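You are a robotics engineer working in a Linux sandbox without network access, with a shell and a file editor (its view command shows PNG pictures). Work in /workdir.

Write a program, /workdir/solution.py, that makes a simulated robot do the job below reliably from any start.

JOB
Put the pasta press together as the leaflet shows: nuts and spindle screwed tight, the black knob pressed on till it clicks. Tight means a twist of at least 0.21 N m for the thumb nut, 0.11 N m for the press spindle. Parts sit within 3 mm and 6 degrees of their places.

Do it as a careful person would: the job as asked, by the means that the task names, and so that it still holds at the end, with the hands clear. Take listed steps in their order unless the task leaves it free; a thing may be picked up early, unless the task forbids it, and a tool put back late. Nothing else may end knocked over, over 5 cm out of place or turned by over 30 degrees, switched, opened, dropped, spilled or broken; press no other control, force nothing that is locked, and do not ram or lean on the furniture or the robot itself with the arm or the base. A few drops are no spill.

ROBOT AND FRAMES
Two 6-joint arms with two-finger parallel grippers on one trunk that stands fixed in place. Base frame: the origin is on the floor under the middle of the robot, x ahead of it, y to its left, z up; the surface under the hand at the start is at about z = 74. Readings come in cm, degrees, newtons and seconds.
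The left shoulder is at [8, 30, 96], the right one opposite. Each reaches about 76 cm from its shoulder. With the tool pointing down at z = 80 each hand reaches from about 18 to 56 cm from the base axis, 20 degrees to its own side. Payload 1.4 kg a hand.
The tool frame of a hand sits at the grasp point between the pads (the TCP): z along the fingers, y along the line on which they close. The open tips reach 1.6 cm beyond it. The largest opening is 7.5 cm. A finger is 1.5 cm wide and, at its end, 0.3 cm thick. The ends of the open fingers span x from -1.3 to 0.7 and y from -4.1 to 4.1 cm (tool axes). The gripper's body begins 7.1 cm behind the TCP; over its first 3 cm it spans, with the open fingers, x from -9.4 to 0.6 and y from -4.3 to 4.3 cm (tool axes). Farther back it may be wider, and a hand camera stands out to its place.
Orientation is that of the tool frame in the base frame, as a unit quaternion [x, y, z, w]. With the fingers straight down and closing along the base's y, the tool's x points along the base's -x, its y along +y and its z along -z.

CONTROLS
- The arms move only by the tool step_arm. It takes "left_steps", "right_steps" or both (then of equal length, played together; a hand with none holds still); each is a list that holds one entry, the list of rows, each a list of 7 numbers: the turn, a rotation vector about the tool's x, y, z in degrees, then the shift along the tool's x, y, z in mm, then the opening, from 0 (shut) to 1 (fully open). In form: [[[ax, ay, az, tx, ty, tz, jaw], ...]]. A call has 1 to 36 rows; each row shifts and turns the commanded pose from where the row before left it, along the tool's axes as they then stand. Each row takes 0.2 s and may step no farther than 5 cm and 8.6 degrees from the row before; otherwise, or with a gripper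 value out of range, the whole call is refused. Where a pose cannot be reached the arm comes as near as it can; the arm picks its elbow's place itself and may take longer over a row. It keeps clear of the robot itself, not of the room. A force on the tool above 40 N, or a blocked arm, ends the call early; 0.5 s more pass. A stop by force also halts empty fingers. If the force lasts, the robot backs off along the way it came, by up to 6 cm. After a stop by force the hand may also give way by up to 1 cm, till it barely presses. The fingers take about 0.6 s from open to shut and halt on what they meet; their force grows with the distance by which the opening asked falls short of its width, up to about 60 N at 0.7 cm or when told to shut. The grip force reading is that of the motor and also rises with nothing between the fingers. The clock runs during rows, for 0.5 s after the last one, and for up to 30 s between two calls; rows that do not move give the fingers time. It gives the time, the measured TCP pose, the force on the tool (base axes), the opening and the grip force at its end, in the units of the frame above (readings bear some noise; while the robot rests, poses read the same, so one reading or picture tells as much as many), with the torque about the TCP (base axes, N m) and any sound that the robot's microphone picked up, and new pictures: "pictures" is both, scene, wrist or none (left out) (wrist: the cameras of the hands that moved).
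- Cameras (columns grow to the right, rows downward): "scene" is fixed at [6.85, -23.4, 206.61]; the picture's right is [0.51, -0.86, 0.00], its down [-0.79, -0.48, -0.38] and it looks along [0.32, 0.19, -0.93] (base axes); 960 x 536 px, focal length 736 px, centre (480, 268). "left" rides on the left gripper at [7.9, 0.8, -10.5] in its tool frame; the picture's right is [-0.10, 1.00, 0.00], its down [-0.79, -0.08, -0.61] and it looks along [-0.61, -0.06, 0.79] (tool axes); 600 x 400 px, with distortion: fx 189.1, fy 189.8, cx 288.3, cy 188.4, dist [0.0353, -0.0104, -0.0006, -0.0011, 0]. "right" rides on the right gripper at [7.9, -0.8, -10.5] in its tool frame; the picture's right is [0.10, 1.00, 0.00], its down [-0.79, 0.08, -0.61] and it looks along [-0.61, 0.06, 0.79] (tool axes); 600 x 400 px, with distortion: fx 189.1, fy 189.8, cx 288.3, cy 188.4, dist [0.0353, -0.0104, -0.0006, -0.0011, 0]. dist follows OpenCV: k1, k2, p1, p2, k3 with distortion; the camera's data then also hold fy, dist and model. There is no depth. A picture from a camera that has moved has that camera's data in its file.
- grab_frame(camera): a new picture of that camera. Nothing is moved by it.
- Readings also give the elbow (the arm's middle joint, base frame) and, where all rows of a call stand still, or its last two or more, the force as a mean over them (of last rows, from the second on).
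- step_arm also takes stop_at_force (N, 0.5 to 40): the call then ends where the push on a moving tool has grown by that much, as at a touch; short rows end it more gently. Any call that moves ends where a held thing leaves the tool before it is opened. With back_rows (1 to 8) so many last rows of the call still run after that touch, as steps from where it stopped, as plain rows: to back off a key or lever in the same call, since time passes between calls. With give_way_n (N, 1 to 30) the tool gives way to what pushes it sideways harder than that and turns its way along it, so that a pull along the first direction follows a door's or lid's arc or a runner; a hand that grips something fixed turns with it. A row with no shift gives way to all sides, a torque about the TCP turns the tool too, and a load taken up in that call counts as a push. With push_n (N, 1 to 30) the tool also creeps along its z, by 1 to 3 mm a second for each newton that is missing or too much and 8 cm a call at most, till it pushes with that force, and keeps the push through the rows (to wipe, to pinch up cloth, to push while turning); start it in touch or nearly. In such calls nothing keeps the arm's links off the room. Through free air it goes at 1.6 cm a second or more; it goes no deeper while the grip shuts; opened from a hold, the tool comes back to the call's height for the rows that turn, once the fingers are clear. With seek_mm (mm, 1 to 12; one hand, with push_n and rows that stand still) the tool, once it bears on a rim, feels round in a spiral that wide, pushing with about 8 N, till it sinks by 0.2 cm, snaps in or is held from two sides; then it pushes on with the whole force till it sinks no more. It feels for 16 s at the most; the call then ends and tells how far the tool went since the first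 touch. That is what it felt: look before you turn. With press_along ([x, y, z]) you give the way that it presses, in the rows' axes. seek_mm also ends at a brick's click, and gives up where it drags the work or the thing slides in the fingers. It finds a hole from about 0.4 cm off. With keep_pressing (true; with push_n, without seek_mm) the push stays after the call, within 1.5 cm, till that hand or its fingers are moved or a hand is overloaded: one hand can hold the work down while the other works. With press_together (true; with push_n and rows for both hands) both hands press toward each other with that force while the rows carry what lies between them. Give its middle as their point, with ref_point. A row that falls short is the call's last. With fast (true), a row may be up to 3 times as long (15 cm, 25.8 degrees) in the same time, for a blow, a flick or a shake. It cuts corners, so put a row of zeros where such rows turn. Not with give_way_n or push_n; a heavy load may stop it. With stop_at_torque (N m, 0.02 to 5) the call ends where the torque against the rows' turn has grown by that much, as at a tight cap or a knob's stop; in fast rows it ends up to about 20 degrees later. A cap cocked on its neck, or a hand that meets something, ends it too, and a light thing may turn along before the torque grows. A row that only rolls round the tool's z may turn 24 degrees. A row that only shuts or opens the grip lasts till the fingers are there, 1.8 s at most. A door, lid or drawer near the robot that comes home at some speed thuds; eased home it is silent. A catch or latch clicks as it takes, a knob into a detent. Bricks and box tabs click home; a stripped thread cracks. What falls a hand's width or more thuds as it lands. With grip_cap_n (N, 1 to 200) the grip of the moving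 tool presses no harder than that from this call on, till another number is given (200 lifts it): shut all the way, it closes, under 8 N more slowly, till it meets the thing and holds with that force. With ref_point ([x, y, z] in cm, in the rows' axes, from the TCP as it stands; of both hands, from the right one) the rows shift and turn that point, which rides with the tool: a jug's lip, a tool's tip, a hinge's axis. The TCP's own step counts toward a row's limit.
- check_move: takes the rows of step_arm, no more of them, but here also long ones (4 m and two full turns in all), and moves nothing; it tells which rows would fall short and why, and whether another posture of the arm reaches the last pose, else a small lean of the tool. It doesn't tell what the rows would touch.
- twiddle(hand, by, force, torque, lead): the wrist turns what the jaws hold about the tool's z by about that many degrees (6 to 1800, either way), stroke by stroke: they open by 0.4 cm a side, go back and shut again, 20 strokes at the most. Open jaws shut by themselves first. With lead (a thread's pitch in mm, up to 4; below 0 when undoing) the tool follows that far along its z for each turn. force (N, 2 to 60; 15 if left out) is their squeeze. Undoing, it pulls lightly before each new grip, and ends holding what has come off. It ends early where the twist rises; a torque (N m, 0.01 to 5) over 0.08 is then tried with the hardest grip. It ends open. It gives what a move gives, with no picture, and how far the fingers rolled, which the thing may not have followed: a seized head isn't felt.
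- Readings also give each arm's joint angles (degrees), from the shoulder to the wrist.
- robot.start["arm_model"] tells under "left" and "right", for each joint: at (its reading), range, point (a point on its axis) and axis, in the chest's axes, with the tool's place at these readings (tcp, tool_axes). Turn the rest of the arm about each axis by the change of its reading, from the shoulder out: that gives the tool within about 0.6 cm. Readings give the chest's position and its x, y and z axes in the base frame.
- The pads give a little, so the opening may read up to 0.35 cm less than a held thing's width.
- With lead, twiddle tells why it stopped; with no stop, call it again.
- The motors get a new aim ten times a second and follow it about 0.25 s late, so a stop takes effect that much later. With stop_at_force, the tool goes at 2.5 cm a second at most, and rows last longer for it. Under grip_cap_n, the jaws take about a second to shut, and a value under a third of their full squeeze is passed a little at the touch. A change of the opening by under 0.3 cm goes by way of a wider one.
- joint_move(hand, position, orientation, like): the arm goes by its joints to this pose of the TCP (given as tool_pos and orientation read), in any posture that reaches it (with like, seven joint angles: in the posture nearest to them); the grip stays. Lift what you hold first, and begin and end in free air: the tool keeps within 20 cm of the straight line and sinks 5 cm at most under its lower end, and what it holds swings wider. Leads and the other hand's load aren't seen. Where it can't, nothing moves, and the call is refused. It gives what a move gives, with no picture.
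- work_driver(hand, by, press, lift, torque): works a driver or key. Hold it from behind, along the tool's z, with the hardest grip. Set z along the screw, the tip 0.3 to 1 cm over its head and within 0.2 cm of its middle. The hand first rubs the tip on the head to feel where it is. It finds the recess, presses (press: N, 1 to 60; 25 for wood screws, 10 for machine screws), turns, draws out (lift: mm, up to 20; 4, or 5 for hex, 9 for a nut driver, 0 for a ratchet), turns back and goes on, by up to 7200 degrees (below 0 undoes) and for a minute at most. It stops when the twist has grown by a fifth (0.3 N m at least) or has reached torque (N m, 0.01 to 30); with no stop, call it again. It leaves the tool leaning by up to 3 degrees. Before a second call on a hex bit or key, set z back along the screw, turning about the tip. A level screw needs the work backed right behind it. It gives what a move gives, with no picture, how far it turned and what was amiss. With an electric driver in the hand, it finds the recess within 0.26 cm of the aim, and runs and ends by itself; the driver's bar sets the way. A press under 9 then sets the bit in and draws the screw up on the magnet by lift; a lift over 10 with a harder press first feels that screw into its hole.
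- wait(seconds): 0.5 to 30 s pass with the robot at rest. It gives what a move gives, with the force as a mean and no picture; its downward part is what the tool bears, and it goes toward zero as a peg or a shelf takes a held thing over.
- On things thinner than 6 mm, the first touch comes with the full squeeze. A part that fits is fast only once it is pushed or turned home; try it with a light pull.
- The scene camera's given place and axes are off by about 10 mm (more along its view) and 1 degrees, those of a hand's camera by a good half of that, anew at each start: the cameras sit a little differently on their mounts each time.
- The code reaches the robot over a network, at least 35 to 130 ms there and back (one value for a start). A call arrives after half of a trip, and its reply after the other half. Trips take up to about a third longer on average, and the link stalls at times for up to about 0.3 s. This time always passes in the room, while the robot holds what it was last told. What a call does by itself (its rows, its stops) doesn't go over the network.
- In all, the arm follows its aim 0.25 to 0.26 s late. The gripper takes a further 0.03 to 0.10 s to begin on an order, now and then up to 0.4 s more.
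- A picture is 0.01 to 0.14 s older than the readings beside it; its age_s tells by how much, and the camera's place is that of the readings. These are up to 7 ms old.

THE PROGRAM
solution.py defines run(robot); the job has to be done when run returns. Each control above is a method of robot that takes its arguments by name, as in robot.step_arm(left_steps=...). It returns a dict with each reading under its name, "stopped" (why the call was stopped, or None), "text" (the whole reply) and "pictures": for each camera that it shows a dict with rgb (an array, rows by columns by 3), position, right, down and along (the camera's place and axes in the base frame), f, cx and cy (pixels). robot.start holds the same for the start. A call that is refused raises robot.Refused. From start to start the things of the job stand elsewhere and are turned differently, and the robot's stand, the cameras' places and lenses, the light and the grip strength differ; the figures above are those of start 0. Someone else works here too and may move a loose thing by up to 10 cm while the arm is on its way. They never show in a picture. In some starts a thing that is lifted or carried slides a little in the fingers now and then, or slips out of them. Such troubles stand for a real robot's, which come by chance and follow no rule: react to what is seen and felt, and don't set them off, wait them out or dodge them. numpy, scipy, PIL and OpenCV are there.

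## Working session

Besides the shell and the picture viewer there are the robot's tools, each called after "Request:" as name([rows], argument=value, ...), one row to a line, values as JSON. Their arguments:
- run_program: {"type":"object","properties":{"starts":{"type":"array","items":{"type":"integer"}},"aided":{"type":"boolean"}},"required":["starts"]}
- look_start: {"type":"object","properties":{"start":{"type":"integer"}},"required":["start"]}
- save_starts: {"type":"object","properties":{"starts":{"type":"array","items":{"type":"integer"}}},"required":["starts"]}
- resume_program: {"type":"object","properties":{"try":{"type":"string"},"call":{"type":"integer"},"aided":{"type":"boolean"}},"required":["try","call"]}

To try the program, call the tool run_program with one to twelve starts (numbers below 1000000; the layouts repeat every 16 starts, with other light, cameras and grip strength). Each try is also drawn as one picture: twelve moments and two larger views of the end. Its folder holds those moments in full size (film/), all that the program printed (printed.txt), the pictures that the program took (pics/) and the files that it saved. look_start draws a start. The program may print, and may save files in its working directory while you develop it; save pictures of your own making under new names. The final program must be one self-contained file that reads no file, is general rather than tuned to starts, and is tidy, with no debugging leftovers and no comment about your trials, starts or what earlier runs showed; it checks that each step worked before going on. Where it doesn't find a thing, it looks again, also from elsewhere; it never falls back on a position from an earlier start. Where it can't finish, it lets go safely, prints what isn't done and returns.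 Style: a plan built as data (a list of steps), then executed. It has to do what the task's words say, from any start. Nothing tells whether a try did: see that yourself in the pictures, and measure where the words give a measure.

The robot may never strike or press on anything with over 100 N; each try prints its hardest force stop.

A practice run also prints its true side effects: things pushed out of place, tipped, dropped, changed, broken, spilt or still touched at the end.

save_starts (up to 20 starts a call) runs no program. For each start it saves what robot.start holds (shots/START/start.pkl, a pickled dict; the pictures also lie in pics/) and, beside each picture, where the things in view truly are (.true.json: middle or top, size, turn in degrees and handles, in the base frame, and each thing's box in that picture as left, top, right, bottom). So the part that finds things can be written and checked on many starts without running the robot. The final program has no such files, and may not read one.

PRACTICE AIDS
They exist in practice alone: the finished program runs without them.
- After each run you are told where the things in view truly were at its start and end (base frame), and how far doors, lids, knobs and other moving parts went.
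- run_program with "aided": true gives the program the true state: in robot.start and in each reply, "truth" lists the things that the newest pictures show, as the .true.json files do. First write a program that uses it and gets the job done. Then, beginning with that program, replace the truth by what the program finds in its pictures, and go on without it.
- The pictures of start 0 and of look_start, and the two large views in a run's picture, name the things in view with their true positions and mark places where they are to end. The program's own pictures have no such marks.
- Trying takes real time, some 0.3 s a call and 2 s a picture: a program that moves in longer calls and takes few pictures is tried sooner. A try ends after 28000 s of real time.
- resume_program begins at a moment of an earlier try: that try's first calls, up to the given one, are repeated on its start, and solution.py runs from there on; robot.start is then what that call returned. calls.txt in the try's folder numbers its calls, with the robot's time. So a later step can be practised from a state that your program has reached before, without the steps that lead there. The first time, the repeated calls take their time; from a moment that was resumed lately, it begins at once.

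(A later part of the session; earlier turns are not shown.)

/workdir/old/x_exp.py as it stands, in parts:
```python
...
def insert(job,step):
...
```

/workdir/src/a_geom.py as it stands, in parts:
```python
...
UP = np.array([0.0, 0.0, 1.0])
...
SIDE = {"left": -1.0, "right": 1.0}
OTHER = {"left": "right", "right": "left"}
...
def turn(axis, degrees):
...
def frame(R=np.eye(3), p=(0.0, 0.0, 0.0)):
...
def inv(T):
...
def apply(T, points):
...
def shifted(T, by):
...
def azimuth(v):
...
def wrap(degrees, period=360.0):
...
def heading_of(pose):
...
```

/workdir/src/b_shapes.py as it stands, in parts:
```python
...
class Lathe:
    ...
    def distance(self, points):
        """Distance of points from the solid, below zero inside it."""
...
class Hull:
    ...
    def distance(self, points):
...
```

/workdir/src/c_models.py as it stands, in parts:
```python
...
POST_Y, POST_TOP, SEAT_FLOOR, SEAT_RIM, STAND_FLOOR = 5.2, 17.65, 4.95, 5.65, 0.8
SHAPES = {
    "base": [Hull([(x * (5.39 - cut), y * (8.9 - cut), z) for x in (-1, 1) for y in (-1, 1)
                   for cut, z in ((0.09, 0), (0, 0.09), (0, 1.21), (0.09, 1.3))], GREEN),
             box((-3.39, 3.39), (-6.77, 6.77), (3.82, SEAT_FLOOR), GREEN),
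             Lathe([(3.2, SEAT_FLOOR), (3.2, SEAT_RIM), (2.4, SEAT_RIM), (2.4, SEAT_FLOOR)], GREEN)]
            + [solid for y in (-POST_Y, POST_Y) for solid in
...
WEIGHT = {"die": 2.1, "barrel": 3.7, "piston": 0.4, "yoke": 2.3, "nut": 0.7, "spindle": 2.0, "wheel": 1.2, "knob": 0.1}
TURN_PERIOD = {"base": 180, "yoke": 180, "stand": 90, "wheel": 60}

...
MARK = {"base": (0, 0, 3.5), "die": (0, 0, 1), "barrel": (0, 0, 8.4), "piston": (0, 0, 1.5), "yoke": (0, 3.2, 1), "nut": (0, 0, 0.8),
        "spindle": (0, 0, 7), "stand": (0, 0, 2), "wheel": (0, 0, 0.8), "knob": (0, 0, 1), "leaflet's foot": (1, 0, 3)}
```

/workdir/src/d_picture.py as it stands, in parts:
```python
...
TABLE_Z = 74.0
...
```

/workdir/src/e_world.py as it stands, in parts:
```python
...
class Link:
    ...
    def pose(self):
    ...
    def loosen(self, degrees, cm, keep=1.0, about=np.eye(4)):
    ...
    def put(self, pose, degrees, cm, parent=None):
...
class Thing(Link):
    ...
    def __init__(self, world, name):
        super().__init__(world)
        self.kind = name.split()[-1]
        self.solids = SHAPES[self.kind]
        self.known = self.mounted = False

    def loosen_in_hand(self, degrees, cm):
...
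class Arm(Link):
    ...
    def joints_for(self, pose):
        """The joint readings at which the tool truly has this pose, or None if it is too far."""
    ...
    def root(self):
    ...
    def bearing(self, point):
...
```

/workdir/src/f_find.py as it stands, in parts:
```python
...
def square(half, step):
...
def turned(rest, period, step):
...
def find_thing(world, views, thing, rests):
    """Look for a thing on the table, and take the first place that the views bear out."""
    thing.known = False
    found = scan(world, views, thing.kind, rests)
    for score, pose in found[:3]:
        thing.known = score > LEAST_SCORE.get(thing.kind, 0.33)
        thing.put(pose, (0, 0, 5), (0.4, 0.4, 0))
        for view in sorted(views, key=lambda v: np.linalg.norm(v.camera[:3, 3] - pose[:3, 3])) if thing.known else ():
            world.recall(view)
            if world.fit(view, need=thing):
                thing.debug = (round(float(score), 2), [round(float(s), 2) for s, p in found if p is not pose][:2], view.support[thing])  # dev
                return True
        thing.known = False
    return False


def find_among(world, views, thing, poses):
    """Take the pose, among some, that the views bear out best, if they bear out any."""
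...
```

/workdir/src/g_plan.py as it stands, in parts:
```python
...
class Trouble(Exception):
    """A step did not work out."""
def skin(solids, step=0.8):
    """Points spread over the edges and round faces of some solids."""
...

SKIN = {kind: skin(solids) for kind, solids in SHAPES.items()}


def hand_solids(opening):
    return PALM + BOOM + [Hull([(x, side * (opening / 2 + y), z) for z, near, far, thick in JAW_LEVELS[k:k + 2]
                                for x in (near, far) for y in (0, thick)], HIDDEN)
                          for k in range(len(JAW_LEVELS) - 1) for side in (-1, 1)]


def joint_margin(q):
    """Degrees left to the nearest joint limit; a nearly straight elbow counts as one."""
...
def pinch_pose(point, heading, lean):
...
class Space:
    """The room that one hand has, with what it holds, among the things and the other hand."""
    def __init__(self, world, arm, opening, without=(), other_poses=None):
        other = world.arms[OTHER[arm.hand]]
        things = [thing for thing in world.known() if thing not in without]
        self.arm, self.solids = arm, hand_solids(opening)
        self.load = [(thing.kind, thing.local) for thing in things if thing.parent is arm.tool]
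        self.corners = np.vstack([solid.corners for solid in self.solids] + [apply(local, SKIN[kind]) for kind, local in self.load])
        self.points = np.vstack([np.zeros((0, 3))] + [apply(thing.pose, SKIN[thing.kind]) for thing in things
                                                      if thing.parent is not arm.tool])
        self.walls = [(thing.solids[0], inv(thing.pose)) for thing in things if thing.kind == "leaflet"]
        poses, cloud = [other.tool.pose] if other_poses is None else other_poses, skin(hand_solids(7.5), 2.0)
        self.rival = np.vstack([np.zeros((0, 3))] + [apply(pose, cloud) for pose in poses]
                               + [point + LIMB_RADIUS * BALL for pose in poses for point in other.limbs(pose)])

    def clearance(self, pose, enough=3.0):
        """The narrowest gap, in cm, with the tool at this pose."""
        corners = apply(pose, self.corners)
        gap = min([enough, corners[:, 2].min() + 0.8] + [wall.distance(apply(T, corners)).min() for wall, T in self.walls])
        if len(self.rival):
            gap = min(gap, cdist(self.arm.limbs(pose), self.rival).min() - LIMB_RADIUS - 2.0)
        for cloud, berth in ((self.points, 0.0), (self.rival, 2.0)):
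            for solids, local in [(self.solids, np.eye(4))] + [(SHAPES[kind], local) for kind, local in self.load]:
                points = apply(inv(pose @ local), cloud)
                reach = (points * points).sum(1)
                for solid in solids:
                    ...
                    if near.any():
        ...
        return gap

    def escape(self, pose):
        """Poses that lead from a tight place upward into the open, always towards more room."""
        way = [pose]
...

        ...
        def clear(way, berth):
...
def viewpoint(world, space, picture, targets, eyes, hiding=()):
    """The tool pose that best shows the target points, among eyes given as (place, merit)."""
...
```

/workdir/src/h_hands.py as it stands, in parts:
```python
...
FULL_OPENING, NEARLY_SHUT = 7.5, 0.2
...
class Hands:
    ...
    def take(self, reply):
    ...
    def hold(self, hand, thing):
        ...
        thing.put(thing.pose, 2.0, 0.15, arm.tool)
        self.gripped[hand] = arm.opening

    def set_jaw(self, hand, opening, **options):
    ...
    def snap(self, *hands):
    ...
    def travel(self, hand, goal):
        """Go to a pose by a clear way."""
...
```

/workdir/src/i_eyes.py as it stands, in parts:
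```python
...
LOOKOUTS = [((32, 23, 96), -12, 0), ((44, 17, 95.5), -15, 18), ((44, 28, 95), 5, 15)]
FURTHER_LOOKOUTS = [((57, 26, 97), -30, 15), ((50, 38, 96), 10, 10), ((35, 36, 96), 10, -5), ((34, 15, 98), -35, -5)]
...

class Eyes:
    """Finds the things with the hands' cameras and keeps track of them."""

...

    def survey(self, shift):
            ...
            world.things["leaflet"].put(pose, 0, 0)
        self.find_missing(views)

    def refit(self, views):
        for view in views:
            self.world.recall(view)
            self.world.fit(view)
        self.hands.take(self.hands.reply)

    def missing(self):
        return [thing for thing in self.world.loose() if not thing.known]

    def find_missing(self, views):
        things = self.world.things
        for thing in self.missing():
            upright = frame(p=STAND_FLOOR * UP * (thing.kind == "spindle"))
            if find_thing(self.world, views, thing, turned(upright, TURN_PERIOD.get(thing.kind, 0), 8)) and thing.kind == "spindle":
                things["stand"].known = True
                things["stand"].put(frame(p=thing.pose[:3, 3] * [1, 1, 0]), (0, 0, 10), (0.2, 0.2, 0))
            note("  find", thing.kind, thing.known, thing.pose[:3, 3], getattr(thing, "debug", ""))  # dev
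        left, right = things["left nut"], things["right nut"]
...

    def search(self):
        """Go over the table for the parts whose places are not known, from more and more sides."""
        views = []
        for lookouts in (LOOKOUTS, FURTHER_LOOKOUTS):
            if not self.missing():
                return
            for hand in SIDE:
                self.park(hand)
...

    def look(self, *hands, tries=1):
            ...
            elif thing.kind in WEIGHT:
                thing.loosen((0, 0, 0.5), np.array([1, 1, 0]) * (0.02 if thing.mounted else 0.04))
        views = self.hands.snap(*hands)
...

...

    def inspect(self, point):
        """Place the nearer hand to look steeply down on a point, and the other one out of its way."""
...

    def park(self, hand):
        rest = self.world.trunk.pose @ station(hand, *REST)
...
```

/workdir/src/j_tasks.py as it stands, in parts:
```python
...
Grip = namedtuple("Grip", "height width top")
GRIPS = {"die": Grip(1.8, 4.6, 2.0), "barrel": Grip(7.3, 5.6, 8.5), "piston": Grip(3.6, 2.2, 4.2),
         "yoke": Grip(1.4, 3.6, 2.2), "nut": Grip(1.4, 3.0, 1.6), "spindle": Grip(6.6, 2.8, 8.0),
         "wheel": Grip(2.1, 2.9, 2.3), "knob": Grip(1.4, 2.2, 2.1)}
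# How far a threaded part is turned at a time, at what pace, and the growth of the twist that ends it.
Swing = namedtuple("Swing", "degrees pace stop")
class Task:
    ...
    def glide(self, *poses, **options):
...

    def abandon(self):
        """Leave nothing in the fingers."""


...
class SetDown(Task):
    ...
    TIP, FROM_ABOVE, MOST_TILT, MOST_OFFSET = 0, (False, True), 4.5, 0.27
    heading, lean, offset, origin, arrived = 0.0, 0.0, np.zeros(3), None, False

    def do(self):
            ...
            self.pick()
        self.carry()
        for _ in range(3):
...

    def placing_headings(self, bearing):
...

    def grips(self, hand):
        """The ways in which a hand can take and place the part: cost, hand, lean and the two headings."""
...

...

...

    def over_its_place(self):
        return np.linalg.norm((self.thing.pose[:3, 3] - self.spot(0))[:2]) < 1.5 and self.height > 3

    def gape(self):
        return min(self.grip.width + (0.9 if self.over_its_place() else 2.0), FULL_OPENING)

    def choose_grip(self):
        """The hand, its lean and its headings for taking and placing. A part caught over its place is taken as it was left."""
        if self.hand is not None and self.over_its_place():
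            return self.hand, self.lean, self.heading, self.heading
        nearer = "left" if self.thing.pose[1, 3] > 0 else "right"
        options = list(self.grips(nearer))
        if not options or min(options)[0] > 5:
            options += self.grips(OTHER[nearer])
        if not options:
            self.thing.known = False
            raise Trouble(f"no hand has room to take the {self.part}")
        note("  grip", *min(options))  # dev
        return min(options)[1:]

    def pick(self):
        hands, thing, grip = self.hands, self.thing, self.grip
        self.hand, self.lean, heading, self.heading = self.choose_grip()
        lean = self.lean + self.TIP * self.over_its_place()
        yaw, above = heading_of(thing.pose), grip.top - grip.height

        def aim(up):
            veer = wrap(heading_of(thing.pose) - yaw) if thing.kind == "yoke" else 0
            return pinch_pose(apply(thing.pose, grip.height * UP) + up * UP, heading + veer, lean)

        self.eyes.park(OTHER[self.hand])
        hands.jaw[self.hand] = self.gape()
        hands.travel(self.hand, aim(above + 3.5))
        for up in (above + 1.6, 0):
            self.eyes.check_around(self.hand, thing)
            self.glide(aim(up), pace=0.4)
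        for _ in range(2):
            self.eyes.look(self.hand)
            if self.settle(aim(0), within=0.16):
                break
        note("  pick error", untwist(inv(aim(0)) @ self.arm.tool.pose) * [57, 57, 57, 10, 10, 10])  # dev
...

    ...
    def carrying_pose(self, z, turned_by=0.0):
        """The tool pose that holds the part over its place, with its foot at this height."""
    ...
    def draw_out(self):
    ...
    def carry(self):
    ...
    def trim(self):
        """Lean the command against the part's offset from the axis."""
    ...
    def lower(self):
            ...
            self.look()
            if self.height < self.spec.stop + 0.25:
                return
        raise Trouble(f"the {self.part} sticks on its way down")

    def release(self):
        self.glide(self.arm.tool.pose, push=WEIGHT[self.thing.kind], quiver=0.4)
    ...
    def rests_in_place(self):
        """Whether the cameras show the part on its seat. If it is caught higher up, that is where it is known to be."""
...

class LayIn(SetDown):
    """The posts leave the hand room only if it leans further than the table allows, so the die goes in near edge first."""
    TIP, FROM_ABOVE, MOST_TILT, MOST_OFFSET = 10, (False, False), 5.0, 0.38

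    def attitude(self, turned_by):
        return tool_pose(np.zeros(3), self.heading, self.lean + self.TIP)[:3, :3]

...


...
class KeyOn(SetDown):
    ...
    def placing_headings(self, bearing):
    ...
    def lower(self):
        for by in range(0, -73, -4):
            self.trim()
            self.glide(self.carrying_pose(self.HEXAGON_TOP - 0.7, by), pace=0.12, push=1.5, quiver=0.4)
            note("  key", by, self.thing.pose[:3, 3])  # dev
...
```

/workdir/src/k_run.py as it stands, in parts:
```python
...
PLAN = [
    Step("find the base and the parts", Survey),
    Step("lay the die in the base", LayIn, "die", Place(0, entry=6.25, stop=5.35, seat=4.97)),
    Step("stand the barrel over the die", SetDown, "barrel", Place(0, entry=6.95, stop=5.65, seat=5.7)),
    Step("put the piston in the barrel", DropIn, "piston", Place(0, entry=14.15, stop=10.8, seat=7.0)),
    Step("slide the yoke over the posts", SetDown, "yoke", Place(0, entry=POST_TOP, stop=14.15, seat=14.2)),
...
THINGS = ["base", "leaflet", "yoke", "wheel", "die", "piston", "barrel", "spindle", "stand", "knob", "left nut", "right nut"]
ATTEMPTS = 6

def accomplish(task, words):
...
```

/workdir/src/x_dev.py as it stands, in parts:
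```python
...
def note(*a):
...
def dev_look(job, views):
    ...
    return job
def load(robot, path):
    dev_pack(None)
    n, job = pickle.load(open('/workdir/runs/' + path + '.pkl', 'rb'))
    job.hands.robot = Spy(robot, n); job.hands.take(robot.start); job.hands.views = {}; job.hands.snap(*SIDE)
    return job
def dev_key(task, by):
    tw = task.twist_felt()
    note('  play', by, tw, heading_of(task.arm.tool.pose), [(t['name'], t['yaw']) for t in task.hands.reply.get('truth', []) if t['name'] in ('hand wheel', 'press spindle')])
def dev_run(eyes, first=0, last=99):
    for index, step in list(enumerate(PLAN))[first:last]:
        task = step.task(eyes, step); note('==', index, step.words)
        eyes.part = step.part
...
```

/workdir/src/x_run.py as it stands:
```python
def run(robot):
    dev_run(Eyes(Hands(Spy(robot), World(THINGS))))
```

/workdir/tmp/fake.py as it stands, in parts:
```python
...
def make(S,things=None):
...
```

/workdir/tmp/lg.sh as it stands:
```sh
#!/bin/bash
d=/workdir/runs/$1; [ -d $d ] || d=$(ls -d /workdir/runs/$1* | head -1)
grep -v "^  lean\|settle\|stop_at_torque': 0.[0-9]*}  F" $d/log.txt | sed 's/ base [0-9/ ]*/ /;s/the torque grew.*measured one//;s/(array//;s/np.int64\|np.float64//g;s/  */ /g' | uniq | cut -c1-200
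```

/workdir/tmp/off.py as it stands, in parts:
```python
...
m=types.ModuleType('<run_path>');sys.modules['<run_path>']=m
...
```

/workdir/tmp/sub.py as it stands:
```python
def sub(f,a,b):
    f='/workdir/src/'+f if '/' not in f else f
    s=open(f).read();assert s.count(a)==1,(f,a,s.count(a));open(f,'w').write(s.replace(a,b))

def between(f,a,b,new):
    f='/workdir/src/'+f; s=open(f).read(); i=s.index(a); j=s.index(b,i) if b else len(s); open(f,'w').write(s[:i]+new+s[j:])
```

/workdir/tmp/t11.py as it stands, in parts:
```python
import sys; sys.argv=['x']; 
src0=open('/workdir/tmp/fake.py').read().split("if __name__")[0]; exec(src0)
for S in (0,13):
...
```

View /workdir/start0/pics/000_scene.png

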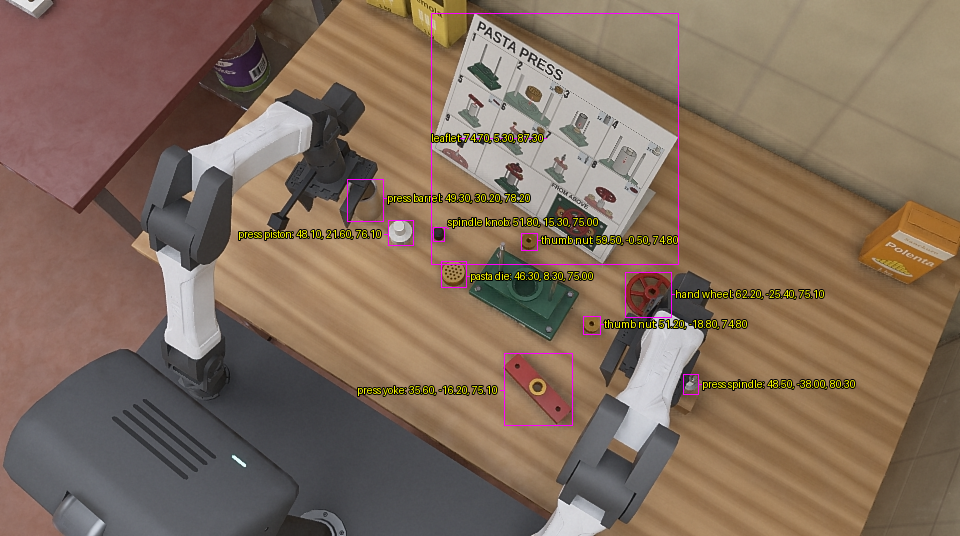

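```bash
cd /workdir; cat > tmp/ed.py <<'E'
import sys; sys.path.insert(0,'tmp')
from sub import sub, between
sub('c_models.py','''TURN_PERIOD = {''','''# How far the axis of a fallen part may be tilted where it comes to rest.
FALLEN_TILTS = {"die": [90], "barrel": [90], "piston": [90, 114], "spindle": [90], "nut": [90, 180], "knob": [90, 180]}
TURN_PERIOD = {''')
sub('e_world.py','''        self.known = self.mounted = False
''','''        self.known = self.handled = self.mounted = False

    def loosen_on_table(self, degrees, cm):
        """Where a thing rests, it slides sideways and turns about the upright."""
        self.loosen((0, 0, degrees), (cm, cm, 0), about=frame(self.pose[:3, :3].T, MARK[self.kind] * UP))
''')
sub('f_find.py','''        thing.put(pose, (0, 0, 5), (0.4, 0.4, 0))
''','''        thing.put(pose, 0, 0)
        thing.loosen_on_table(5, 0.4)
''')
sub('g_plan.py','''SKIN = {kind: skin(solids) for kind, solids in SHAPES.items()}
''','''SKIN = {kind: skin(solids) for kind, solids in SHAPES.items()}
MIDDLE = {kind: points.max(0) * UP / 2 for kind, points in SKIN.items()}


def resting(kind, towards, tilt):
    """The pose of a part that touches the table, its middle over the origin and its axis tilted towards an azimuth."""
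    R = turn("z", towards) @ turn("y", tilt)
    return frame(R, [*-R[:2] @ MIDDLE[kind], -(SKIN[kind] @ R[2]).min()])
''')
sub('g_plan.py','''        self.corners = np.vstack([solid.corners for solid in self.solids] + [apply(local, SKIN[kind]) for kind, local in self.load])
''','''        own = np.vstack([solid.corners for solid in self.solids])
        self.corners = np.vstack([own] + [apply(local, SKIN[kind]) for kind, local in self.load])
        self.behind_tips = own[own[:, 2] < 0]
''')
sub('g_plan.py','''        gap = min([enough, corners[:, 2].min() + 0.8] + [wall.distance(apply(T, corners)).min() for wall, T in self.walls])
''','''        gap = min([enough, corners[:, 2].min() + 0.9, apply(pose, self.behind_tips)[:, 2].min() - 0.5]
                  + [wall.distance(apply(T, corners)).min() for wall, T in self.walls])
''')
sub('g_plan.py','''    def escape(self, pose):''','''    def easiest(self, goals, rise):
        """Among tool poses, the one with most room and reach on the way down to it: its cost, and that pose."""
        arm, best = self.arm, (np.inf, None)
        for goal in goals:
            poses = [shifted(goal, up * UP) for up in (0, rise / 2, rise)]
            margin = min(joint_margin(arm.joints_for(pose)) for pose in poses)
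            if margin > 2 and (gap := min(map(self.clearance, poses))) > -0.28:
                askew = abs(wrap(heading_of(goal) - arm.bearing(goal[:3, 3]))) / 200 + abs(goal[2, 1])
                best = min(best, (0.7 / (gap + 0.3) + 10 / margin + askew, goal), key=lambda option: option[0])
        return best

    def free_spot(self):
        """A place on the table, away from all things and so near the arm that the hand can lean either way."""
        handy = apply(self.arm.parent.pose, (37, -24 * SIDE[self.arm.hand], TABLE_Z)) * [1, 1, 0]
        shifts = square(14, 2) * [0.35, 1, 0]
        room = cdist(handy + shifts, self.points * [1, 1, 0]).min(1)
        return handy + shifts[np.argmax(np.minimum(room, 12) - 0.2 * np.linalg.norm(shifts, axis=1))]

    def escape(self, pose):''')
sub('h_hands.py','''        self.gripped[hand] = arm.opening
''','''        thing.handled, self.gripped[hand] = True, arm.opening
''')
sub('i_eyes.py','''class Eyes:''','''def rests(thing):
    """The poses in which a part may be met on the table. One that has been in a hand may have fallen over."""
    upright = frame(p=STAND_FLOOR * UP * (thing.kind == "spindle"))
    tilts = FALLEN_TILTS.get(thing.kind, []) if thing.handled else []
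    return (turned(upright, TURN_PERIOD.get(thing.kind, 0), 8)
            + [resting(thing.kind, towards, tilt) for tilt in tilts for towards in range(0, 360, 360 if tilt == 180 else 12)])


class Eyes:''')
sub('i_eyes.py','''            upright = frame(p=STAND_FLOOR * UP * (thing.kind == "spindle"))
            if find_thing(self.world, views, thing, turned(upright, TURN_PERIOD.get(thing.kind, 0), 8)) and thing.kind == "spindle":
''','''            if find_thing(self.world, views, thing, rests(thing)) and thing.kind == "spindle" and not thing.handled:
''')
sub('i_eyes.py','''note("  find", thing.kind, thing.known, thing.pose[:3, 3],''','''note("  find", thing.kind, thing.known, thing.pose[:3, 3], thing.pose[:3, 2],''')
sub('i_eyes.py','''        views = []
        for lookouts in (LOOKOUTS, FURTHER_LOOKOUTS):
            if not self.missing():
                return
''','''        views, fallen = [], [thing for thing in self.missing() if thing.handled]
        for lookouts in (LOOKOUTS, FURTHER_LOOKOUTS):
            if not self.missing():
                break
''')
sub('i_eyes.py','''            self.find_missing(views)

    def look(''','''            self.find_missing(views)
        for thing in fallen:
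            if thing.known and thing.kind in FALLEN_TILTS:
                self.examine(thing)

    def examine(self, thing):
        """Tell how a fallen part lies: from above along which line, then from its side which end is which."""
        middle = MIDDLE[thing.kind]
        hand = self.inspect(apply(thing.pose, middle))
        thing.known = False
        if find_thing(self.world, self.look(hand), thing, rests(thing)) and 180 in FALLEN_TILTS[thing.kind]:
            hand = self.inspect(apply(thing.pose, middle), slants=(62, 70), across=thing.pose[:3, 2] * [1, 1, 0])
            ends = [thing.pose, thing.pose @ frame(turn("x", 180), 2 * middle)]
            thing.known = False
            find_among(self.world, self.look(hand), thing, ends)
        note("  examined", thing.known, thing.pose[:3, 3], thing.pose[:3, 2], getattr(thing, "debug", ""))  # dev
        dev_look(self, [self.hands.views[hand]])  # dev

    def look(''')
sub('i_eyes.py','''thing.loosen((0, 0, 0.5), np.array([1, 1, 0]) * (0.02 if thing.mounted else 0.04))''','''thing.loosen_on_table(0.5, 0.02 if thing.mounted else 0.04)''')
between('i_eyes.py','    def inspect(','    def park(','''    def inspect(self, point, slants=(22, 28, 35), across=(0, 0, 0)):
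        """Place the nearer hand to look down on a point, at a right angle to a line if one is given. Returns that hand."""
        arm = min(self.world.arms.values(), key=lambda arm: np.linalg.norm(arm.root() - point))
        sides = [(turn("z", arm.bearing(point) + aside) @ turn("y", -slant) @ UP, slant / 20 + abs(aside) / 100)
                 for aside in range(-100, 101, 20) for slant in slants]
        eyes = [(point + distance * side, -cost - 3 * abs(side @ across)) for side, cost in sides for distance in (13, 16)]
        self.park(OTHER[arm.hand])
        self.hands.jaw[arm.hand] = NEARLY_SHUT
        picture = self.hands.views[arm.hand].picture
        self.hands.travel(arm.hand, viewpoint(self.world, Space(self.world, arm, 0), picture, point + square(1, 1), eyes))
        return arm.hand

''')
sub('j_tasks.py','''"yoke": Grip(1.4, 3.6, 2.2), "nut": Grip(1.4, 3.0, 1.6),''','''"yoke": Grip(1.2, 3.6, 2.2), "nut": Grip(1.2, 3.0, 1.6),''')
sub('j_tasks.py','''"knob": Grip(1.4, 2.2, 2.1)}
''','''"knob": Grip(1.2, 2.2, 2.1)}
# How a part is moved: by which hand, its lean against the part, and the tool poses that take it and let it go.
Way = namedtuple("Way", "cost hand lean pinch place direct")
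''')
between('j_tasks.py','    heading, lean, offset, origin, arrived','        self.carry()','''    way, origin, heading, offset, arrived = None, None, 0.0, np.zeros(3), False

    def do(self):
        if self.thing.parent is None:
            self.arrived |= self.over_its_place()
            if self.arrived and self.rests_in_place():
                return
            self.eyes.search()
            if not self.thing.known:
                raise Trouble(f"the {self.part} is nowhere in sight")
            self.pick()
        if not self.way.direct:
            self.put_down(self.way.place)
            self.eyes.examine(self.thing)
            raise Trouble(f"the {self.part} lay so that it had to be turned first")
''')
between('j_tasks.py','    def grips(self, hand):','        self.eyes.park(OTHER[self.hand])','''    def over_its_place(self):
        return np.linalg.norm((self.thing.pose[:3, 3] - self.spot(0))[:2]) < 1.5 and self.height > 3

    def gape(self):
        return min(self.grip.width + (0.9 if self.over_its_place() else 2.0), FULL_OPENING)

    def pinches(self, pose, lean):
        """Tool poses that pinch the part from above where it has this pose, leaning by so much against its axis."""
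        height = self.grip.top - self.grip.height if self.thing.pose[2, 2] < -0.8 else self.grip.height
        headings = (-90, 90) if self.thing.kind == "yoke" else range(0, 360, 5)
        pinches = (pose @ pinch_pose(height * UP, heading, lean) for heading in headings)
        return [pinch for pinch in pinches if pinch[2, 2] < 0 and abs(pinch[2, 1]) < 0.5]

    def direct_ways(self, wide, narrow):
        """The ways in which a hand, opened wide to take and narrow to let go, can bring the part into its place."""
        spec, there = self.spec, self.spot(self.spec.stop + self.grip.height)
        headings = self.placing_headings(wide.arm.bearing(there))
        for lean in range(15, 56, 5) if self.thing.pose[2, 2] > 0.8 else range(55, 91, 5):
            cost, place = narrow.easiest([pinch_pose(there, heading, lean + self.TIP) for heading in headings], spec.entry - spec.stop + 2.5)
            if place is not None:
                more, pinch = wide.easiest(self.pinches(self.thing.pose, lean), 4)
                yield Way(cost + more + lean / 40, wide.arm.hand, lean, pinch, place, direct=True)

    def turning_ways(self, wide, narrow):
        """The ways in which a hand can lay a fallen part down near its arm: upright, or else on its side and crosswise."""
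        kind, spot = self.thing.kind, wide.free_spot()
        rests = [(tilt, shifted(resting(kind, wide.arm.bearing(spot) + aside, tilt), spot))
                 for tilt in ((90,) if kind == "spindle" else (0, 10, 90, 100)) for aside in (-80, 80)]
        for lean in range(-135, 136, 5) if self.thing.pose[2, 2] < 0.8 else ():
            cost, pinch = wide.easiest(self.pinches(self.thing.pose, lean), 4)
            for tilt, rest in rests if pinch is not None else ():
                more, place = narrow.easiest(self.pinches(rest, lean), 4)
                yield Way(cost + more + tilt / 10, wide.arm.hand, lean, pinch, place, direct=False)

    def choose_way(self):
        """The nearer hand takes the part unless that is hard. A part caught over its place is taken as it was left."""
        thing, best = self.thing, Way(np.inf, *[None] * 5)
        if self.way is not None and self.over_its_place():
            return self.way._replace(pinch=pinch_pose(apply(thing.pose, self.grip.height * UP), self.heading, self.way.lean + self.TIP))
        nearer = "left" if thing.pose[1, 3] > 0 else "right"
        for ways in (self.direct_ways, self.turning_ways):
            for hand in (nearer, OTHER[nearer]):
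                if best.cost > 5:
                    spaces = (Space(self.world, self.world.arms[hand], opening, [thing], []) for opening in (self.gape(), self.grip.width + 0.6))
                    best = min([best, *ways(*spaces)], key=lambda way: way.cost)
        if best.hand is None:
            thing.known = False
            raise Trouble(f"no hand has room to take the {self.part}")
        note("  grip", best.cost, best.hand, best.lean, heading_of(best.pinch), heading_of(best.place), best.direct, best.pinch[2, :3], best.place[2, :3])  # dev
        return best

    def pick(self):
        hands, thing, grip = self.hands, self.thing, self.grip
        self.way = self.choose_way()
        self.hand, self.heading = self.way.hand, heading_of(self.way.place)
        pinch = inv(thing.pose) @ self.way.pinch
        above = grip.top - grip.height if abs(thing.pose[2, 2]) > 0.8 else grip.width / 2

        def aim(up):
            return shifted(thing.pose @ pinch, up * UP)

''')
sub('j_tasks.py','''            if self.height < self.spec.stop + 0.25:
                return
''','''            if self.height < self.spec.stop + 0.25:
                return
            self.trim()
            self.glide(self.carrying_pose(self.height + 0.2), pace=0.25, quiver=0.4)
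''')
between('j_tasks.py','    def abandon(self):\n        """Put the part back','class LayIn','''    def put_down(self, pose):
        self.hands.travel(self.hand, shifted(pose, 4 * UP))
        self.eyes.look(self.hand)
        self.glide(shifted(pose, -0.15 * UP), pace=0.25, quiver=0.4)
        self.release()

    def abandon(self):
        """Leave the part in its place if it has entered there, else put it back where it was taken from."""
        if self.thing.parent is None:
            return
        if self.over_its_place() and self.height < self.spec.entry - 0.3:
            self.release()
        else:
            self.draw_out()
            self.put_down(self.origin)


''')
sub('j_tasks.py','''    TIP, FROM_ABOVE, MOST_TILT, MOST_OFFSET = 10, (False, False), 5.0, 0.38''','''    TIP, MOST_TILT, MOST_OFFSET = 10, 5.0, 0.38''')
sub('j_tasks.py','''self.heading, self.lean + self.TIP)[:3, :3]''','''self.heading, self.way.lean + self.TIP)[:3, :3]''')
sub('j_tasks.py','''        for by in range(0, -73, -4):
            self.trim()
''','''        for by in range(0, -71, -5):
            self.glide(self.carrying_pose(self.HEXAGON_TOP + 0.2, min(by + 5, 0)), self.carrying_pose(self.HEXAGON_TOP + 0.2, by), pace=0.18, quiver=0.4)
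            self.trim()
''')
sub('k_run.py','ATTEMPTS = 6','ATTEMPTS = 10')
sub('x_dev.py','''def dev_key(''','''Thing.handled = False
def dev_key(''')
E
python tmp/ed.py && python build.py src/x_dev.py src/x_run.py && export OMP_NUM_THREADS=1 && (python tmp/fake.py 0,1,2,3,4,5,6,7 > tmp/f1.txt 2>&1 & python tmp/fake.py 8,9,10,11,12,13,14,15 > tmp/f2.txt 2>&1; wait); cat tmp/f1.txt tmp/f2.txt
```

```text
0 calls 795 pics 207 robot s 1184 cpu 56 margin 0.3 1:l3 2:l4 3:l6 4:r3 5:l5 6:l4 7:r4 8:r4 9:l2 10:r3 11:r4 12:r5 13:r4 14:l4 15:-0
1 calls 793 pics 207 robot s 1169 cpu 59 margin 0.4 1:l3 2:l5 3:l7 4:r2 5:l4 6:l5 7:r4 8:r5 9:l2 10:r3 11:r4 12:r5 13:r4 14:l4 15:-1
2 calls 792 pics 207 robot s 1174 cpu 58 margin 0.4 1:l3 2:l4 3:l6 4:r3 5:l4 6:l5 7:r4 8:r6 9:l2 10:r3 11:r4 12:r5 13:r4 14:l3 15:-0
3 calls 790 pics 207 robot s 1166 cpu 40 margin 0.4 1:l2 2:l4 3:l4 4:r2 5:l3 6:l3 7:r3 8:r4 9:l1 10:r2 11:r3 12:r3 13:r3 14:l2 15:-0
4 calls 792 pics 207 robot s 1184 cpu 41 margin 0.4 1:l2 2:l4 3:l4 4:r3 5:l2 6:l3 7:r2 8:r4 9:l2 10:r2 11:r3 12:r4 13:r3 14:l3 15:-0
5 calls 790 pics 207 robot s 1167 cpu 49 margin 0.4 1:l3 2:l5 3:l5 4:r2 5:l4 6:l4 7:r4 8:r4 9:l2 10:r3 11:r3 12:r4 13:r3 14:l3 15:-0
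6 calls 833 pics 210 robot s 1193 cpu 50 margin 0.4 1:l3 2:l4 3:l6 4:r3 5:l3 6:l4 7:r4 8:r5 9:l2 10:r3 11:r3 12:r5 13:r3 14:l3 15:-0
7 calls 792 pics 207 robot s 1179 cpu 52 margin 0.4 1:l3 2:l4 3:l6 4:r3 5:l4 6:l4 7:r4 8:r5 9:l2 10:r3 11:r4 12:r5 13:r3 14:l3 15:-0
8 calls 791 pics 207 robot s 1172 cpu 54 margin 0.4 1:l3 2:l4 3:l6 4:r2 5:l4 6:l4 7:r4 8:r5 9:l2 10:r3 11:r4 12:r5 13:r4 14:l3 15:-1
9 calls 791 pics 207 robot s 1178 cpu 59 margin 0.4 1:l3 2:l6 3:l6 4:r3 5:l5 6:l5 7:r4 8:r5 9:l3 10:r3 11:r4 12:r5 13:r4 14:l4 15:-1
10 calls 789 pics 207 robot s 1179 cpu 57 margin 0.4 1:l3 2:l5 3:l6 4:r3 5:l4 6:l5 7:r4 8:r5 9:l2 10:r3 11:r4 12:r5 13:r4 14:l3 15:-0
11 calls 791 pics 207 robot s 1171 cpu 38 margin 0.3 1:l2 2:l3 3:l4 4:r2 5:l4 6:l3 7:r3 8:r3 9:l2 10:r3 11:r2 12:r3 13:r2 14:l2 15:-0
12 calls 783 pics 207 robot s 1195 cpu 42 margin 0.4 1:l2 2:l3 3:l4 4:l3 5:l3 6:l2 7:r3 8:r3 9:l2 10:r2 11:r3 12:r5 13:r3 14:l3 15:-0
13 calls 807 pics 206 robot s 1217 cpu 49 margin 1.1 1:l3 2:l4 3:l5 4:r2 5:l4 6:l4 7:r3 8:r4 9:l2 10:r3 11:r3 12:r4 13:r4 14:l3 15:-0
14 calls 835 pics 211 robot s 1197 cpu 53 margin 0.4 1:l3 2:l4 3:l6 4:r3 5:l4 6:l4 7:r4 8:r5 9:l2 10:r3 11:r4 12:r5 13:r3 14:l3 15:-0
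15 calls 830 pics 210 robot s 1187 cpu 54 margin 0.3 1:l3 2:l4 3:l6 4:r2 5:l4 6:l5 7:r4 8:r5 9:l2 10:r3 11:r4 12:r5 13:r4 14:l3 15:-0
```

```bash
cd /workdir; cat > tmp/ed.py <<'E'
import sys; sys.path.insert(0,'tmp')
from sub import sub, between
between('j_tasks.py','    def turning_ways(','            cost, pinch = wide.easiest','''    def turning_ways(self, wide, narrow):
        """The ways in which a hand can lay the part down in the open: upright, or else on its side and crosswise."""
        kind, spot = self.thing.kind, wide.free_spot()
        tilts = [0, 10] * (kind != "spindle") + [90, 100] * (not self.upright())
        rests = [(tilt, shifted(resting(kind, wide.arm.bearing(spot) + aside, tilt), spot)) for tilt in tilts for aside in (-80, 80)]
        for lean in range(-135, 136, 5):
''')
sub('j_tasks.py','''range(15, 56, 5) if self.thing.pose[2, 2] > 0.8 else''','''range(15, 56, 5) if self.upright() else''')
sub('j_tasks.py','''grip.top - grip.height if abs(thing.pose[2, 2]) > 0.8 else''','''grip.top - grip.height if self.upright() else''')
sub('j_tasks.py','''    def gape(self):''','''    def upright(self):
        return self.thing.pose[2, 2] > 0.8

    def gape(self):''')
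sub('j_tasks.py','''key=lambda way: way.cost)
        if best.hand is None:
            thing.known = False
            raise Trouble(f"no hand has room to take the {self.part}")
        note("  grip", best.cost, best.hand, best.lean, heading_of(best.pinch), heading_of(best.place), best.direct, best.pinch[2, :3], best.place[2, :3])  # dev
        return best
''','''key=lambda way: way.cost)
            if best.hand is not None:
                note("  grip", best.cost, best.hand, best.lean, heading_of(best.pinch), heading_of(best.place), best.direct, best.pinch[2, :3], best.place[2, :3])  # dev
                return best
        thing.known = False
        raise Trouble(f"no hand has room to take the {self.part}")
''')
sub('x_dev.py','Thing.handled = False\n','')
E
python tmp/ed.py && python build.py src/x_dev.py src/x_run.py
cat > tmp/fallen.py <<'E'
import sys,copy
ARG=sys.argv[1:]; sys.argv=sys.argv[:2]+sys.argv[4:]
__name__='x'; exec(open('/workdir/tmp/fake.py').read())
def examine(self,t):
    tilt=np.degrees(np.arccos(t.pose[2,2])); tilt=min([0]+FALLEN_TILTS.get(t.kind,[]),key=lambda a:abs(a-tilt))
    t.put(shifted(resting(t.kind,azimuth(t.pose[:3,2]),tilt),apply(t.pose,MIDDLE[t.kind])*[1,1,0]),0,0)
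Eyes.examine=examine
msgs=[]; m.print=lambda s:msgs.append(s.split(': ')[-1][-22:])
rng=np.random.default_rng(int(ARG[2]))
for S in map(int,ARG[0].split(',')):
    f,e=make(S)
    for i,step in list(enumerate(PLAN))[1:]:
        kind=e.world.things[step.part].kind if step.part else None
        if issubclass(step.task,SetDown) and kind in FALLEN_TILTS and (ARG[1]=='all' or kind in ARG[1]):
            e2=copy.deepcopy(e); t=e2.world.things[step.part]; t0=time.time()
            pts=Space(e2.world,e2.world.arms['left'],0,[t]).points
            while True:
                p=t.pose[:3,3]*[1,1,0]+np.r_[rng.uniform(-1,1,2)*(9 if kind=='spindle' else 5),0]; az=rng.uniform(-180,180); tilt=rng.choice(FALLEN_TILTS[kind])
                P=shifted(resting(kind,az,tilt),p)
                if cdist(apply(P,SKIN[kind]),pts).min()>1.0: break
            t.put(P,0,0); msgs.clear(); task=step.task(e2,step); ok=accomplish(task,step.words)
            print(S,kind,p[:2].round(),round(az),tilt,'OK' if ok else 'FAIL',task.way and (task.way.hand[0],task.way.lean),round(time.time()-t0),msgs[:4],flush=True)
        accomplish(step.task(e,step),step.words)
E
export OMP_NUM_THREADS=1; (timeout 560 python tmp/fallen.py 0,1,2,3 all 1 > tmp/f1.txt 2>&1 & timeout 560 python tmp/fallen.py 6,12,13,15 all 2 > tmp/f2.txt 2>&1; wait); cat tmp/f1.txt tmp/f2.txt | sed 's/ad to be turned first./T/g' | sort -k2,2 -s
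```

```text
0 barrel [ 4. 33.] -28 90 OK ('l', 90) 4 []
1 barrel [-11.  28.] 51 90 OK ('l', 70) 5 []
2 barrel [-9. 35.] 167 90 OK ('l', 55) 12 ['T']
3 barrel [ 9. 30.] -43 90 OK ('l', 75) 5 ['T']
6 barrel [12. 20.] 82 90 OK ('l', 70) 3 []
12 barrel [10. 25.] -19 90 OK ('l', 70) 7 ['T']
13 barrel [ 2. 36.] 17 90 OK ('l', 75) 6 ['T']
15 barrel [-8. 39.] 160 90 OK ('l', 55) 9 ['T']
0 die [-4. 18.] -128 90 OK ('l', 55) 3 []
1 die [-11.   0.] 10 90 OK ('r', 55) 10 ['T']
2 die [-13.   4.] -103 90 OK ('l', 60) 3 []
3 die [-11.  15.] -28 90 OK ('l', 60) 11 ['T']
6 die [-5. 14.] 113 90 OK ('l', 50) 9 ['T']
12 die [-3. 14.] 34 90 OK ('l', 60) 4 []
13 die [-2. 14.] -19 90 OK ('l', 60) 7 ['T']
15 die [-13.  16.] 115 90 OK ('l', 50) 8 ['T']
0 knob [ 3. 23.] 41 90 OK ('l', 90) 4 []
1 knob [-7. 14.] 79 180 OK ('r', 60) 8 ['T']
2 knob [-5. 12.] -37 180 OK ('l', 60) 8 ['T']
3 knob [-8. 25.] 103 180 OK ('r', 60) 9 ['T']
6 knob [-1. 26.] 52 180 OK ('l', 70) 6 ['T']
12 knob [ 9. 24.] 132 180 OK ('l', 60) 7 ['T']
13 knob [20. 22.] -106 180 OK ('l', 60) 7 ['T']
15 knob [ 2. 20.] 54 90 OK ('l', 75) 4 []
0 nut [12.  5.] -61 90 OK ('l', 60) 7 ['T']
0 nut [  4. -16.] -17 180 OK ('r', 60) 7 ['T']
1 nut [-9. 14.] 91 180 OK ('r', 60) 7 ['T']
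1 nut [ -2. -11.] 66 180 OK ('r', 60) 7 ['T']
2 nut [12.  6.] 62 90 OK ('l', 60) 6 ['T']
2 nut [  5. -15.] 139 90 OK ('r', 20) 9 ['T']
3 nut [10. 19.] -57 180 OK ('l', 60) 7 ['T']
3 nut [ -2. -18.] -87 90 OK ('r', 85) 3 []
6 nut [12.  8.] -24 180 OK ('l', 60) 7 ['T']
6 nut [  4. -14.] 48 180 OK ('r', 60) 5 ['T']
12 nut [ 3. 14.] -71 90 OK ('l', 60) 7 ['T']
12 nut [  1. -17.] 23 180 OK ('r', 75) 7 ['T']
13 nut [13.  6.] 138 180 OK ('l', 55) 8 ['T']
13 nut [  4. -13.] -111 90 OK ('r', 20) 8 ['T']
15 nut [ 0. 16.] 32 180 OK ('l', 60) 7 ['T']
15 nut [  5. -13.] 141 180 OK ('r', 60) 9 ['T']
0 piston [ 1. 26.] 18 90 OK ('l', 80) 6 []
1 piston [ 2. 27.] -86 90 OK ('l', 70) 6 []
2 piston [-6. 26.] 142 114 OK ('r', 90) 8 []
3 piston [-12.  20.] -25 114 OK ('l', 55) 11 ['T']
6 piston [-16.  15.] -81 90 OK ('l', 60) 4 []
12 piston [-9. 19.] -40 114 OK ('l', 55) 11 ['T']
13 piston [-8. 11.] 171 90 OK ('r', 55) 5 []
15 piston [-5. 17.] -50 90 OK ('l', 85) 5 []
0 spindle [  7. -33.] -138 90 OK ('r', 70) 7 ['T']
1 spindle [  5. -34.] -81 90 OK ('r', 85) 2 []
2 spindle [ -8. -35.] -66 90 OK ('r', 70) 3 []
3 spindle [ -9. -33.] -103 90 OK ('r', 60) 3 []
6 spindle [ -9. -38.] 138 90 OK ('r', 70) 6 ['T']
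12 spindle [ -9. -39.] -16 90 OK ('r', 80) 3 []
13 spindle [ -5. -40.] -179 90 OK ('r', 60) 6 ['T']
15 spindle [  7. -37.] -87 90 OK ('r', 80) 3 []
```

```bash
cd /workdir; cat >> src/x_dev.py <<'E'
def dev_lost(eyes, index):
    t = eyes.world.things[PLAN[index].part]; t.put(t.pose, 0, 0); t.known, t.handled = False, True
    for h, arm in eyes.world.arms.items(): eyes.hands.command[h] = arm.read; eyes.hands.jaw[h] = arm.opening
    return eyes
def dev_topple(eyes, index, tilt=70, seed=0):
    task = PLAN[index].task(eyes, PLAN[index]); eyes.part = task.part; note('== topple', task.part); eyes.search(); task.pick()
    space = Space(eyes.world, task.arm, task.gape(), [task.thing], []); rng = np.random.default_rng(seed)
    spot = space.free_spot() if task.thing.kind in ('spindle', 'barrel') else task.origin[:3, 3] * [1, 1, 0]
    for up in range(0, 12):
        for az in rng.uniform(-180, 180, 12):
            cost, place = space.easiest(task.pinches(shifted(resting(task.thing.kind, az, tilt), spot + up * UP), task.way.lean), 2)
            if cost < 4: break
        if cost < 4: break
    note('  topple at', up, az, spot)
    eyes.hands.travel(task.hand, shifted(place, 3 * UP)); task.glide(place); eyes.hands.gripped[task.hand] = 0
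    eyes.hands.set_jaw(task.hand, task.gape()); dev_lost(eyes, index); task.glide(shifted(place, 8 * UP))
    return eyes
E
python - <<'E'
import re
s=open('/workdir/src/x_dev.py').read()
s=s.replace("job.hands.take(robot.start); job.hands.views = {}; job.hands.snap(*SIDE)","job.hands.take(robot.start); job.hands.views = {}\n    if lost: dev_lost(job, lost); job.hands.robot.n = 1000\n    job.hands.snap(*SIDE)").replace("def load(robot, path):","def load(robot, path, lost=0):")
s=s.replace("def dev_run(eyes, first=0, last=99):","def dev_run(eyes, first=0, last=99, topple={}):").replace("        task = step.task(eyes, step); note('==', index, step.words)","        if index in topple:\n            with suppress(Trouble): dev_topple(eyes, index, topple[index], int(eyes.hands.reply['time_s']))\n        task = step.task(eyes, step); note('==', index, step.words)")
open('/workdir/src/x_dev.py','w').write(s)
E
cat > src/x_run.py <<'E'
def run(robot):
    dev_run(load(robot, '029_start54/s5', 5), 5, 6)
E
python build.py src/x_dev.py src/x_run.py
```

```text
(no output)
```

Request:
resume_program(try="029_start54", call=159, aided=true)

```text
start 54: the program ran to its end; ended at 566 s after 69 calls; force stops 0; side effects: none; picture: runs/030_start54/film.png
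truly, at the start (base frame, cm): pasta die middle [47.7, 11.2, 75.0], turned -74.0 degrees; press barrel middle [65.9, 13.6, 78.2], turned -73.0 degrees; press piston middle [37.0, 14.6, 76.1], turned -72.0 degrees; press yoke middle [38.7, -14.6, 75.1], turned -92.0 degrees; hand wheel middle [57.8, -28.8, 75.1], turned -85.0 degrees; thumb nut middle [61.4, 6.5, 74.8], turned -83.0 degrees; thumb nut middle [52.7, -18.3, 74.8], turned -60.0 degrees; press spindle middle [48.5, -38.0, 80.3], turned -90.0 degrees; spindle knob middle [47.4, 18.0, 75.0], turned -89.0 degrees; leaflet middle [80.6, -14.5, 87.3], turned -71.0 degrees
truly, at the end (base frame, cm): press barrel middle [49.9, -4.9, 83.9], turned -57.0 degrees; press piston middle [49.9, -4.9, 83.1], turned -46.0 degrees; press yoke middle [50.0, -5.0, 89.3], turned -90.0 degrees; hand wheel middle [57.8, -28.8, 75.1], turned -85.0 degrees; thumb nut middle [50.0, 0.2, 91.5], turned 88.0 degrees; thumb nut middle [52.7, -18.3, 74.8], turned -60.0 degrees; press spindle middle [48.5, -38.0, 80.3], turned -90.0 degrees; spindle knob middle [47.4, 18.0, 75.0], turned -89.0 degrees; leaflet middle [80.6, -14.5, 87.3], turned -71.0 degrees
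Trouble in the step 'set the left nut on its post': the left hand has no place to look from.
Trouble in the step 'set the left nut on its post': the left nut lay so that it had to be turned first.
done
```

```bash
cd /workdir; tmp/lg.sh 030_start54 | cut -c1-170
```

```text
== 5 set the left nut on its post
 #1006 look nut [11.38 11.52 -0. ] [ 0. -0.] 0/0 0/0 true [14.8 10.2 0. ] 180 -134.0
 #1009 look nut [11.38 11.52 -0. ] [ 0. -0.] 0/0 0/0 true [14.8 10.2 0. ] 180 -134.0
 #1012 look nut [11.38 11.52 -0. ] [ 0. -0.] 0/0 0/0 true [14.8 10.2 0. ] 180 -134.0
 find nut True [14.86 10.22 1.6 ] [ 0. -0. -1.] (0.7, [0.09], ((17), (19)))
TROUBLE the left hand has no place to look from
 grip 12.17 left -135 -35.0 -107.5 False [-0.71 0. -0.71] [ 0.57 0. -0.82]
 #1016 look nut [14.84 10.27 1.6 ] [0. 0.] 59/61 true [14.8 10.2 0. ] 180 -134.0
 #1018 look nut [14.82 10.3 1.6 ] [0. 0.] 58/64 true [14.8 10.2 0. ] 180 -134.0
 #1020 look nut [14.83 10.37 1.6 ] [0. 0.] 34/63 true [14.8 10.2 0. ] 180 -134.0
 #1022 look nut [14.81 10.39 1.6 ] [ 0. -0.] 37/68 true [14.8 10.2 0. ] 180 -134.0
 pick error [-0.12 0.44 -0.07 3.22 0.76 1.24]
 #1026 look nut [14.92 10.38 3.62] [-3.9 3.5] 33/46 true [14.9 10.2 2.1] 180 -134.0
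 #1029 look nut [-13.2 29.74 5.48] [17.1 53.9] 48/52 true [-12.8 30.6 3.7] 102 160.0
 #1037 look nut [-13.24 30.19 1.33] [18.2 53.9] 0/0 true [-12.5 30.5 -0.6] 90 161.0
 #1040 look nut [-12.91 29.84 1.48] [17. 54.7] 0/0 true [-12.5 30.5 -0.6] 90 161.0
 among [((1.5), (0.88)), ((1.5), (0.46))]
 examined True [-12.99 29.98 1.39] [0.29 0.96 0.02] (0.57, [0.27, 0.18], ((43), (47)))
 #1040 look nut [-12.99 29.98 1.39] [16.7 54.8] 51/58 true [-12.5 30.5 -0.6] 90 161.0
TROUBLE the left nut lay so that it had to be turned first
 grip 3.55 left 60 73.05 -24.74 True [ 0.48 -0. -0.88] [-0.87 0. -0.5 ]
 #1044 look nut [-12.9 29.95 1.36] [17.4 54.6] 44/48 true [-12.5 30.5 -0.6] 90 161.0
 #1046 look nut [-12.91 29.96 1.37] [17.8 54.5] 49/52 true [-12.5 30.5 -0.6] 90 161.0
 #1048 look nut [-12.91 29.95 1.38] [17.9 54.4] 57/61 true [-12.5 30.5 -0.6] 90 161.0
 #1050 look nut [-12.89 29.93 1.39] [18.2 54.3] 62/65 true [-12.5 30.5 -0.6] 90 161.0
 pick error [ 0.66 0.06 -0.08 -1.1 -1.67 0.95]
 #1054 look nut [-12.84 30. 4.39] [17.6 54.5] 39/43 true [-12.4 30.6 2.5] 90 162.0
 SLID 0.19 0.93
 #1058 look nut [ 0.31 5.21 19.22] [ 0.4 -1.3] 50/54 19/28 true [ 0.3 5.2 19.1] 2 88.0
 #1060 look nut [ 0.03 5.17 18.3 ] [0.2 0.1] 49/53 22/30 true [ 0. 5.2 18.2] 2 87.0
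 enter [ 0.08 5.11 17.65] [-3.7, 3.0, 4.6]
 enter [-0.03 5.22 16.91] [0.5, -0.3, 0.5]
 #1063 look nut [-0.03 5.22 16.88] [0.2 0.2] 47/53 20/25 true [ 0. 5.2 16.8] 2 88.0
 enter [-0.03 5.22 16.88] [0.9, -0.2, -0.1]
 #1065 look nut [ 0.01 5.18 16.75] [-0.7 0.2] 42/51 23/25 true [ 0. 5.2 16.7] 0 88.0
 #1069 look nut [ 0.01 5.2 16.76] [-1.1 0.1] 48/67 43/45 true [ 0. 5.2 16.7] 0 88.0
 among [((16.7), (0.82)), ((17.3), (0.83)), ((17.9), (0.04)), ((16.8), (0.81))]
 seen True [ 0.01 5.21 16.78] [-1.7 0.49]
SAVED s6 call 1069 t 565.9
```

```bash
cd /workdir; python tmp/mo.py 030_start54:1020l@620,520,400 030_start54:1058l
```

```text
(no output)
```

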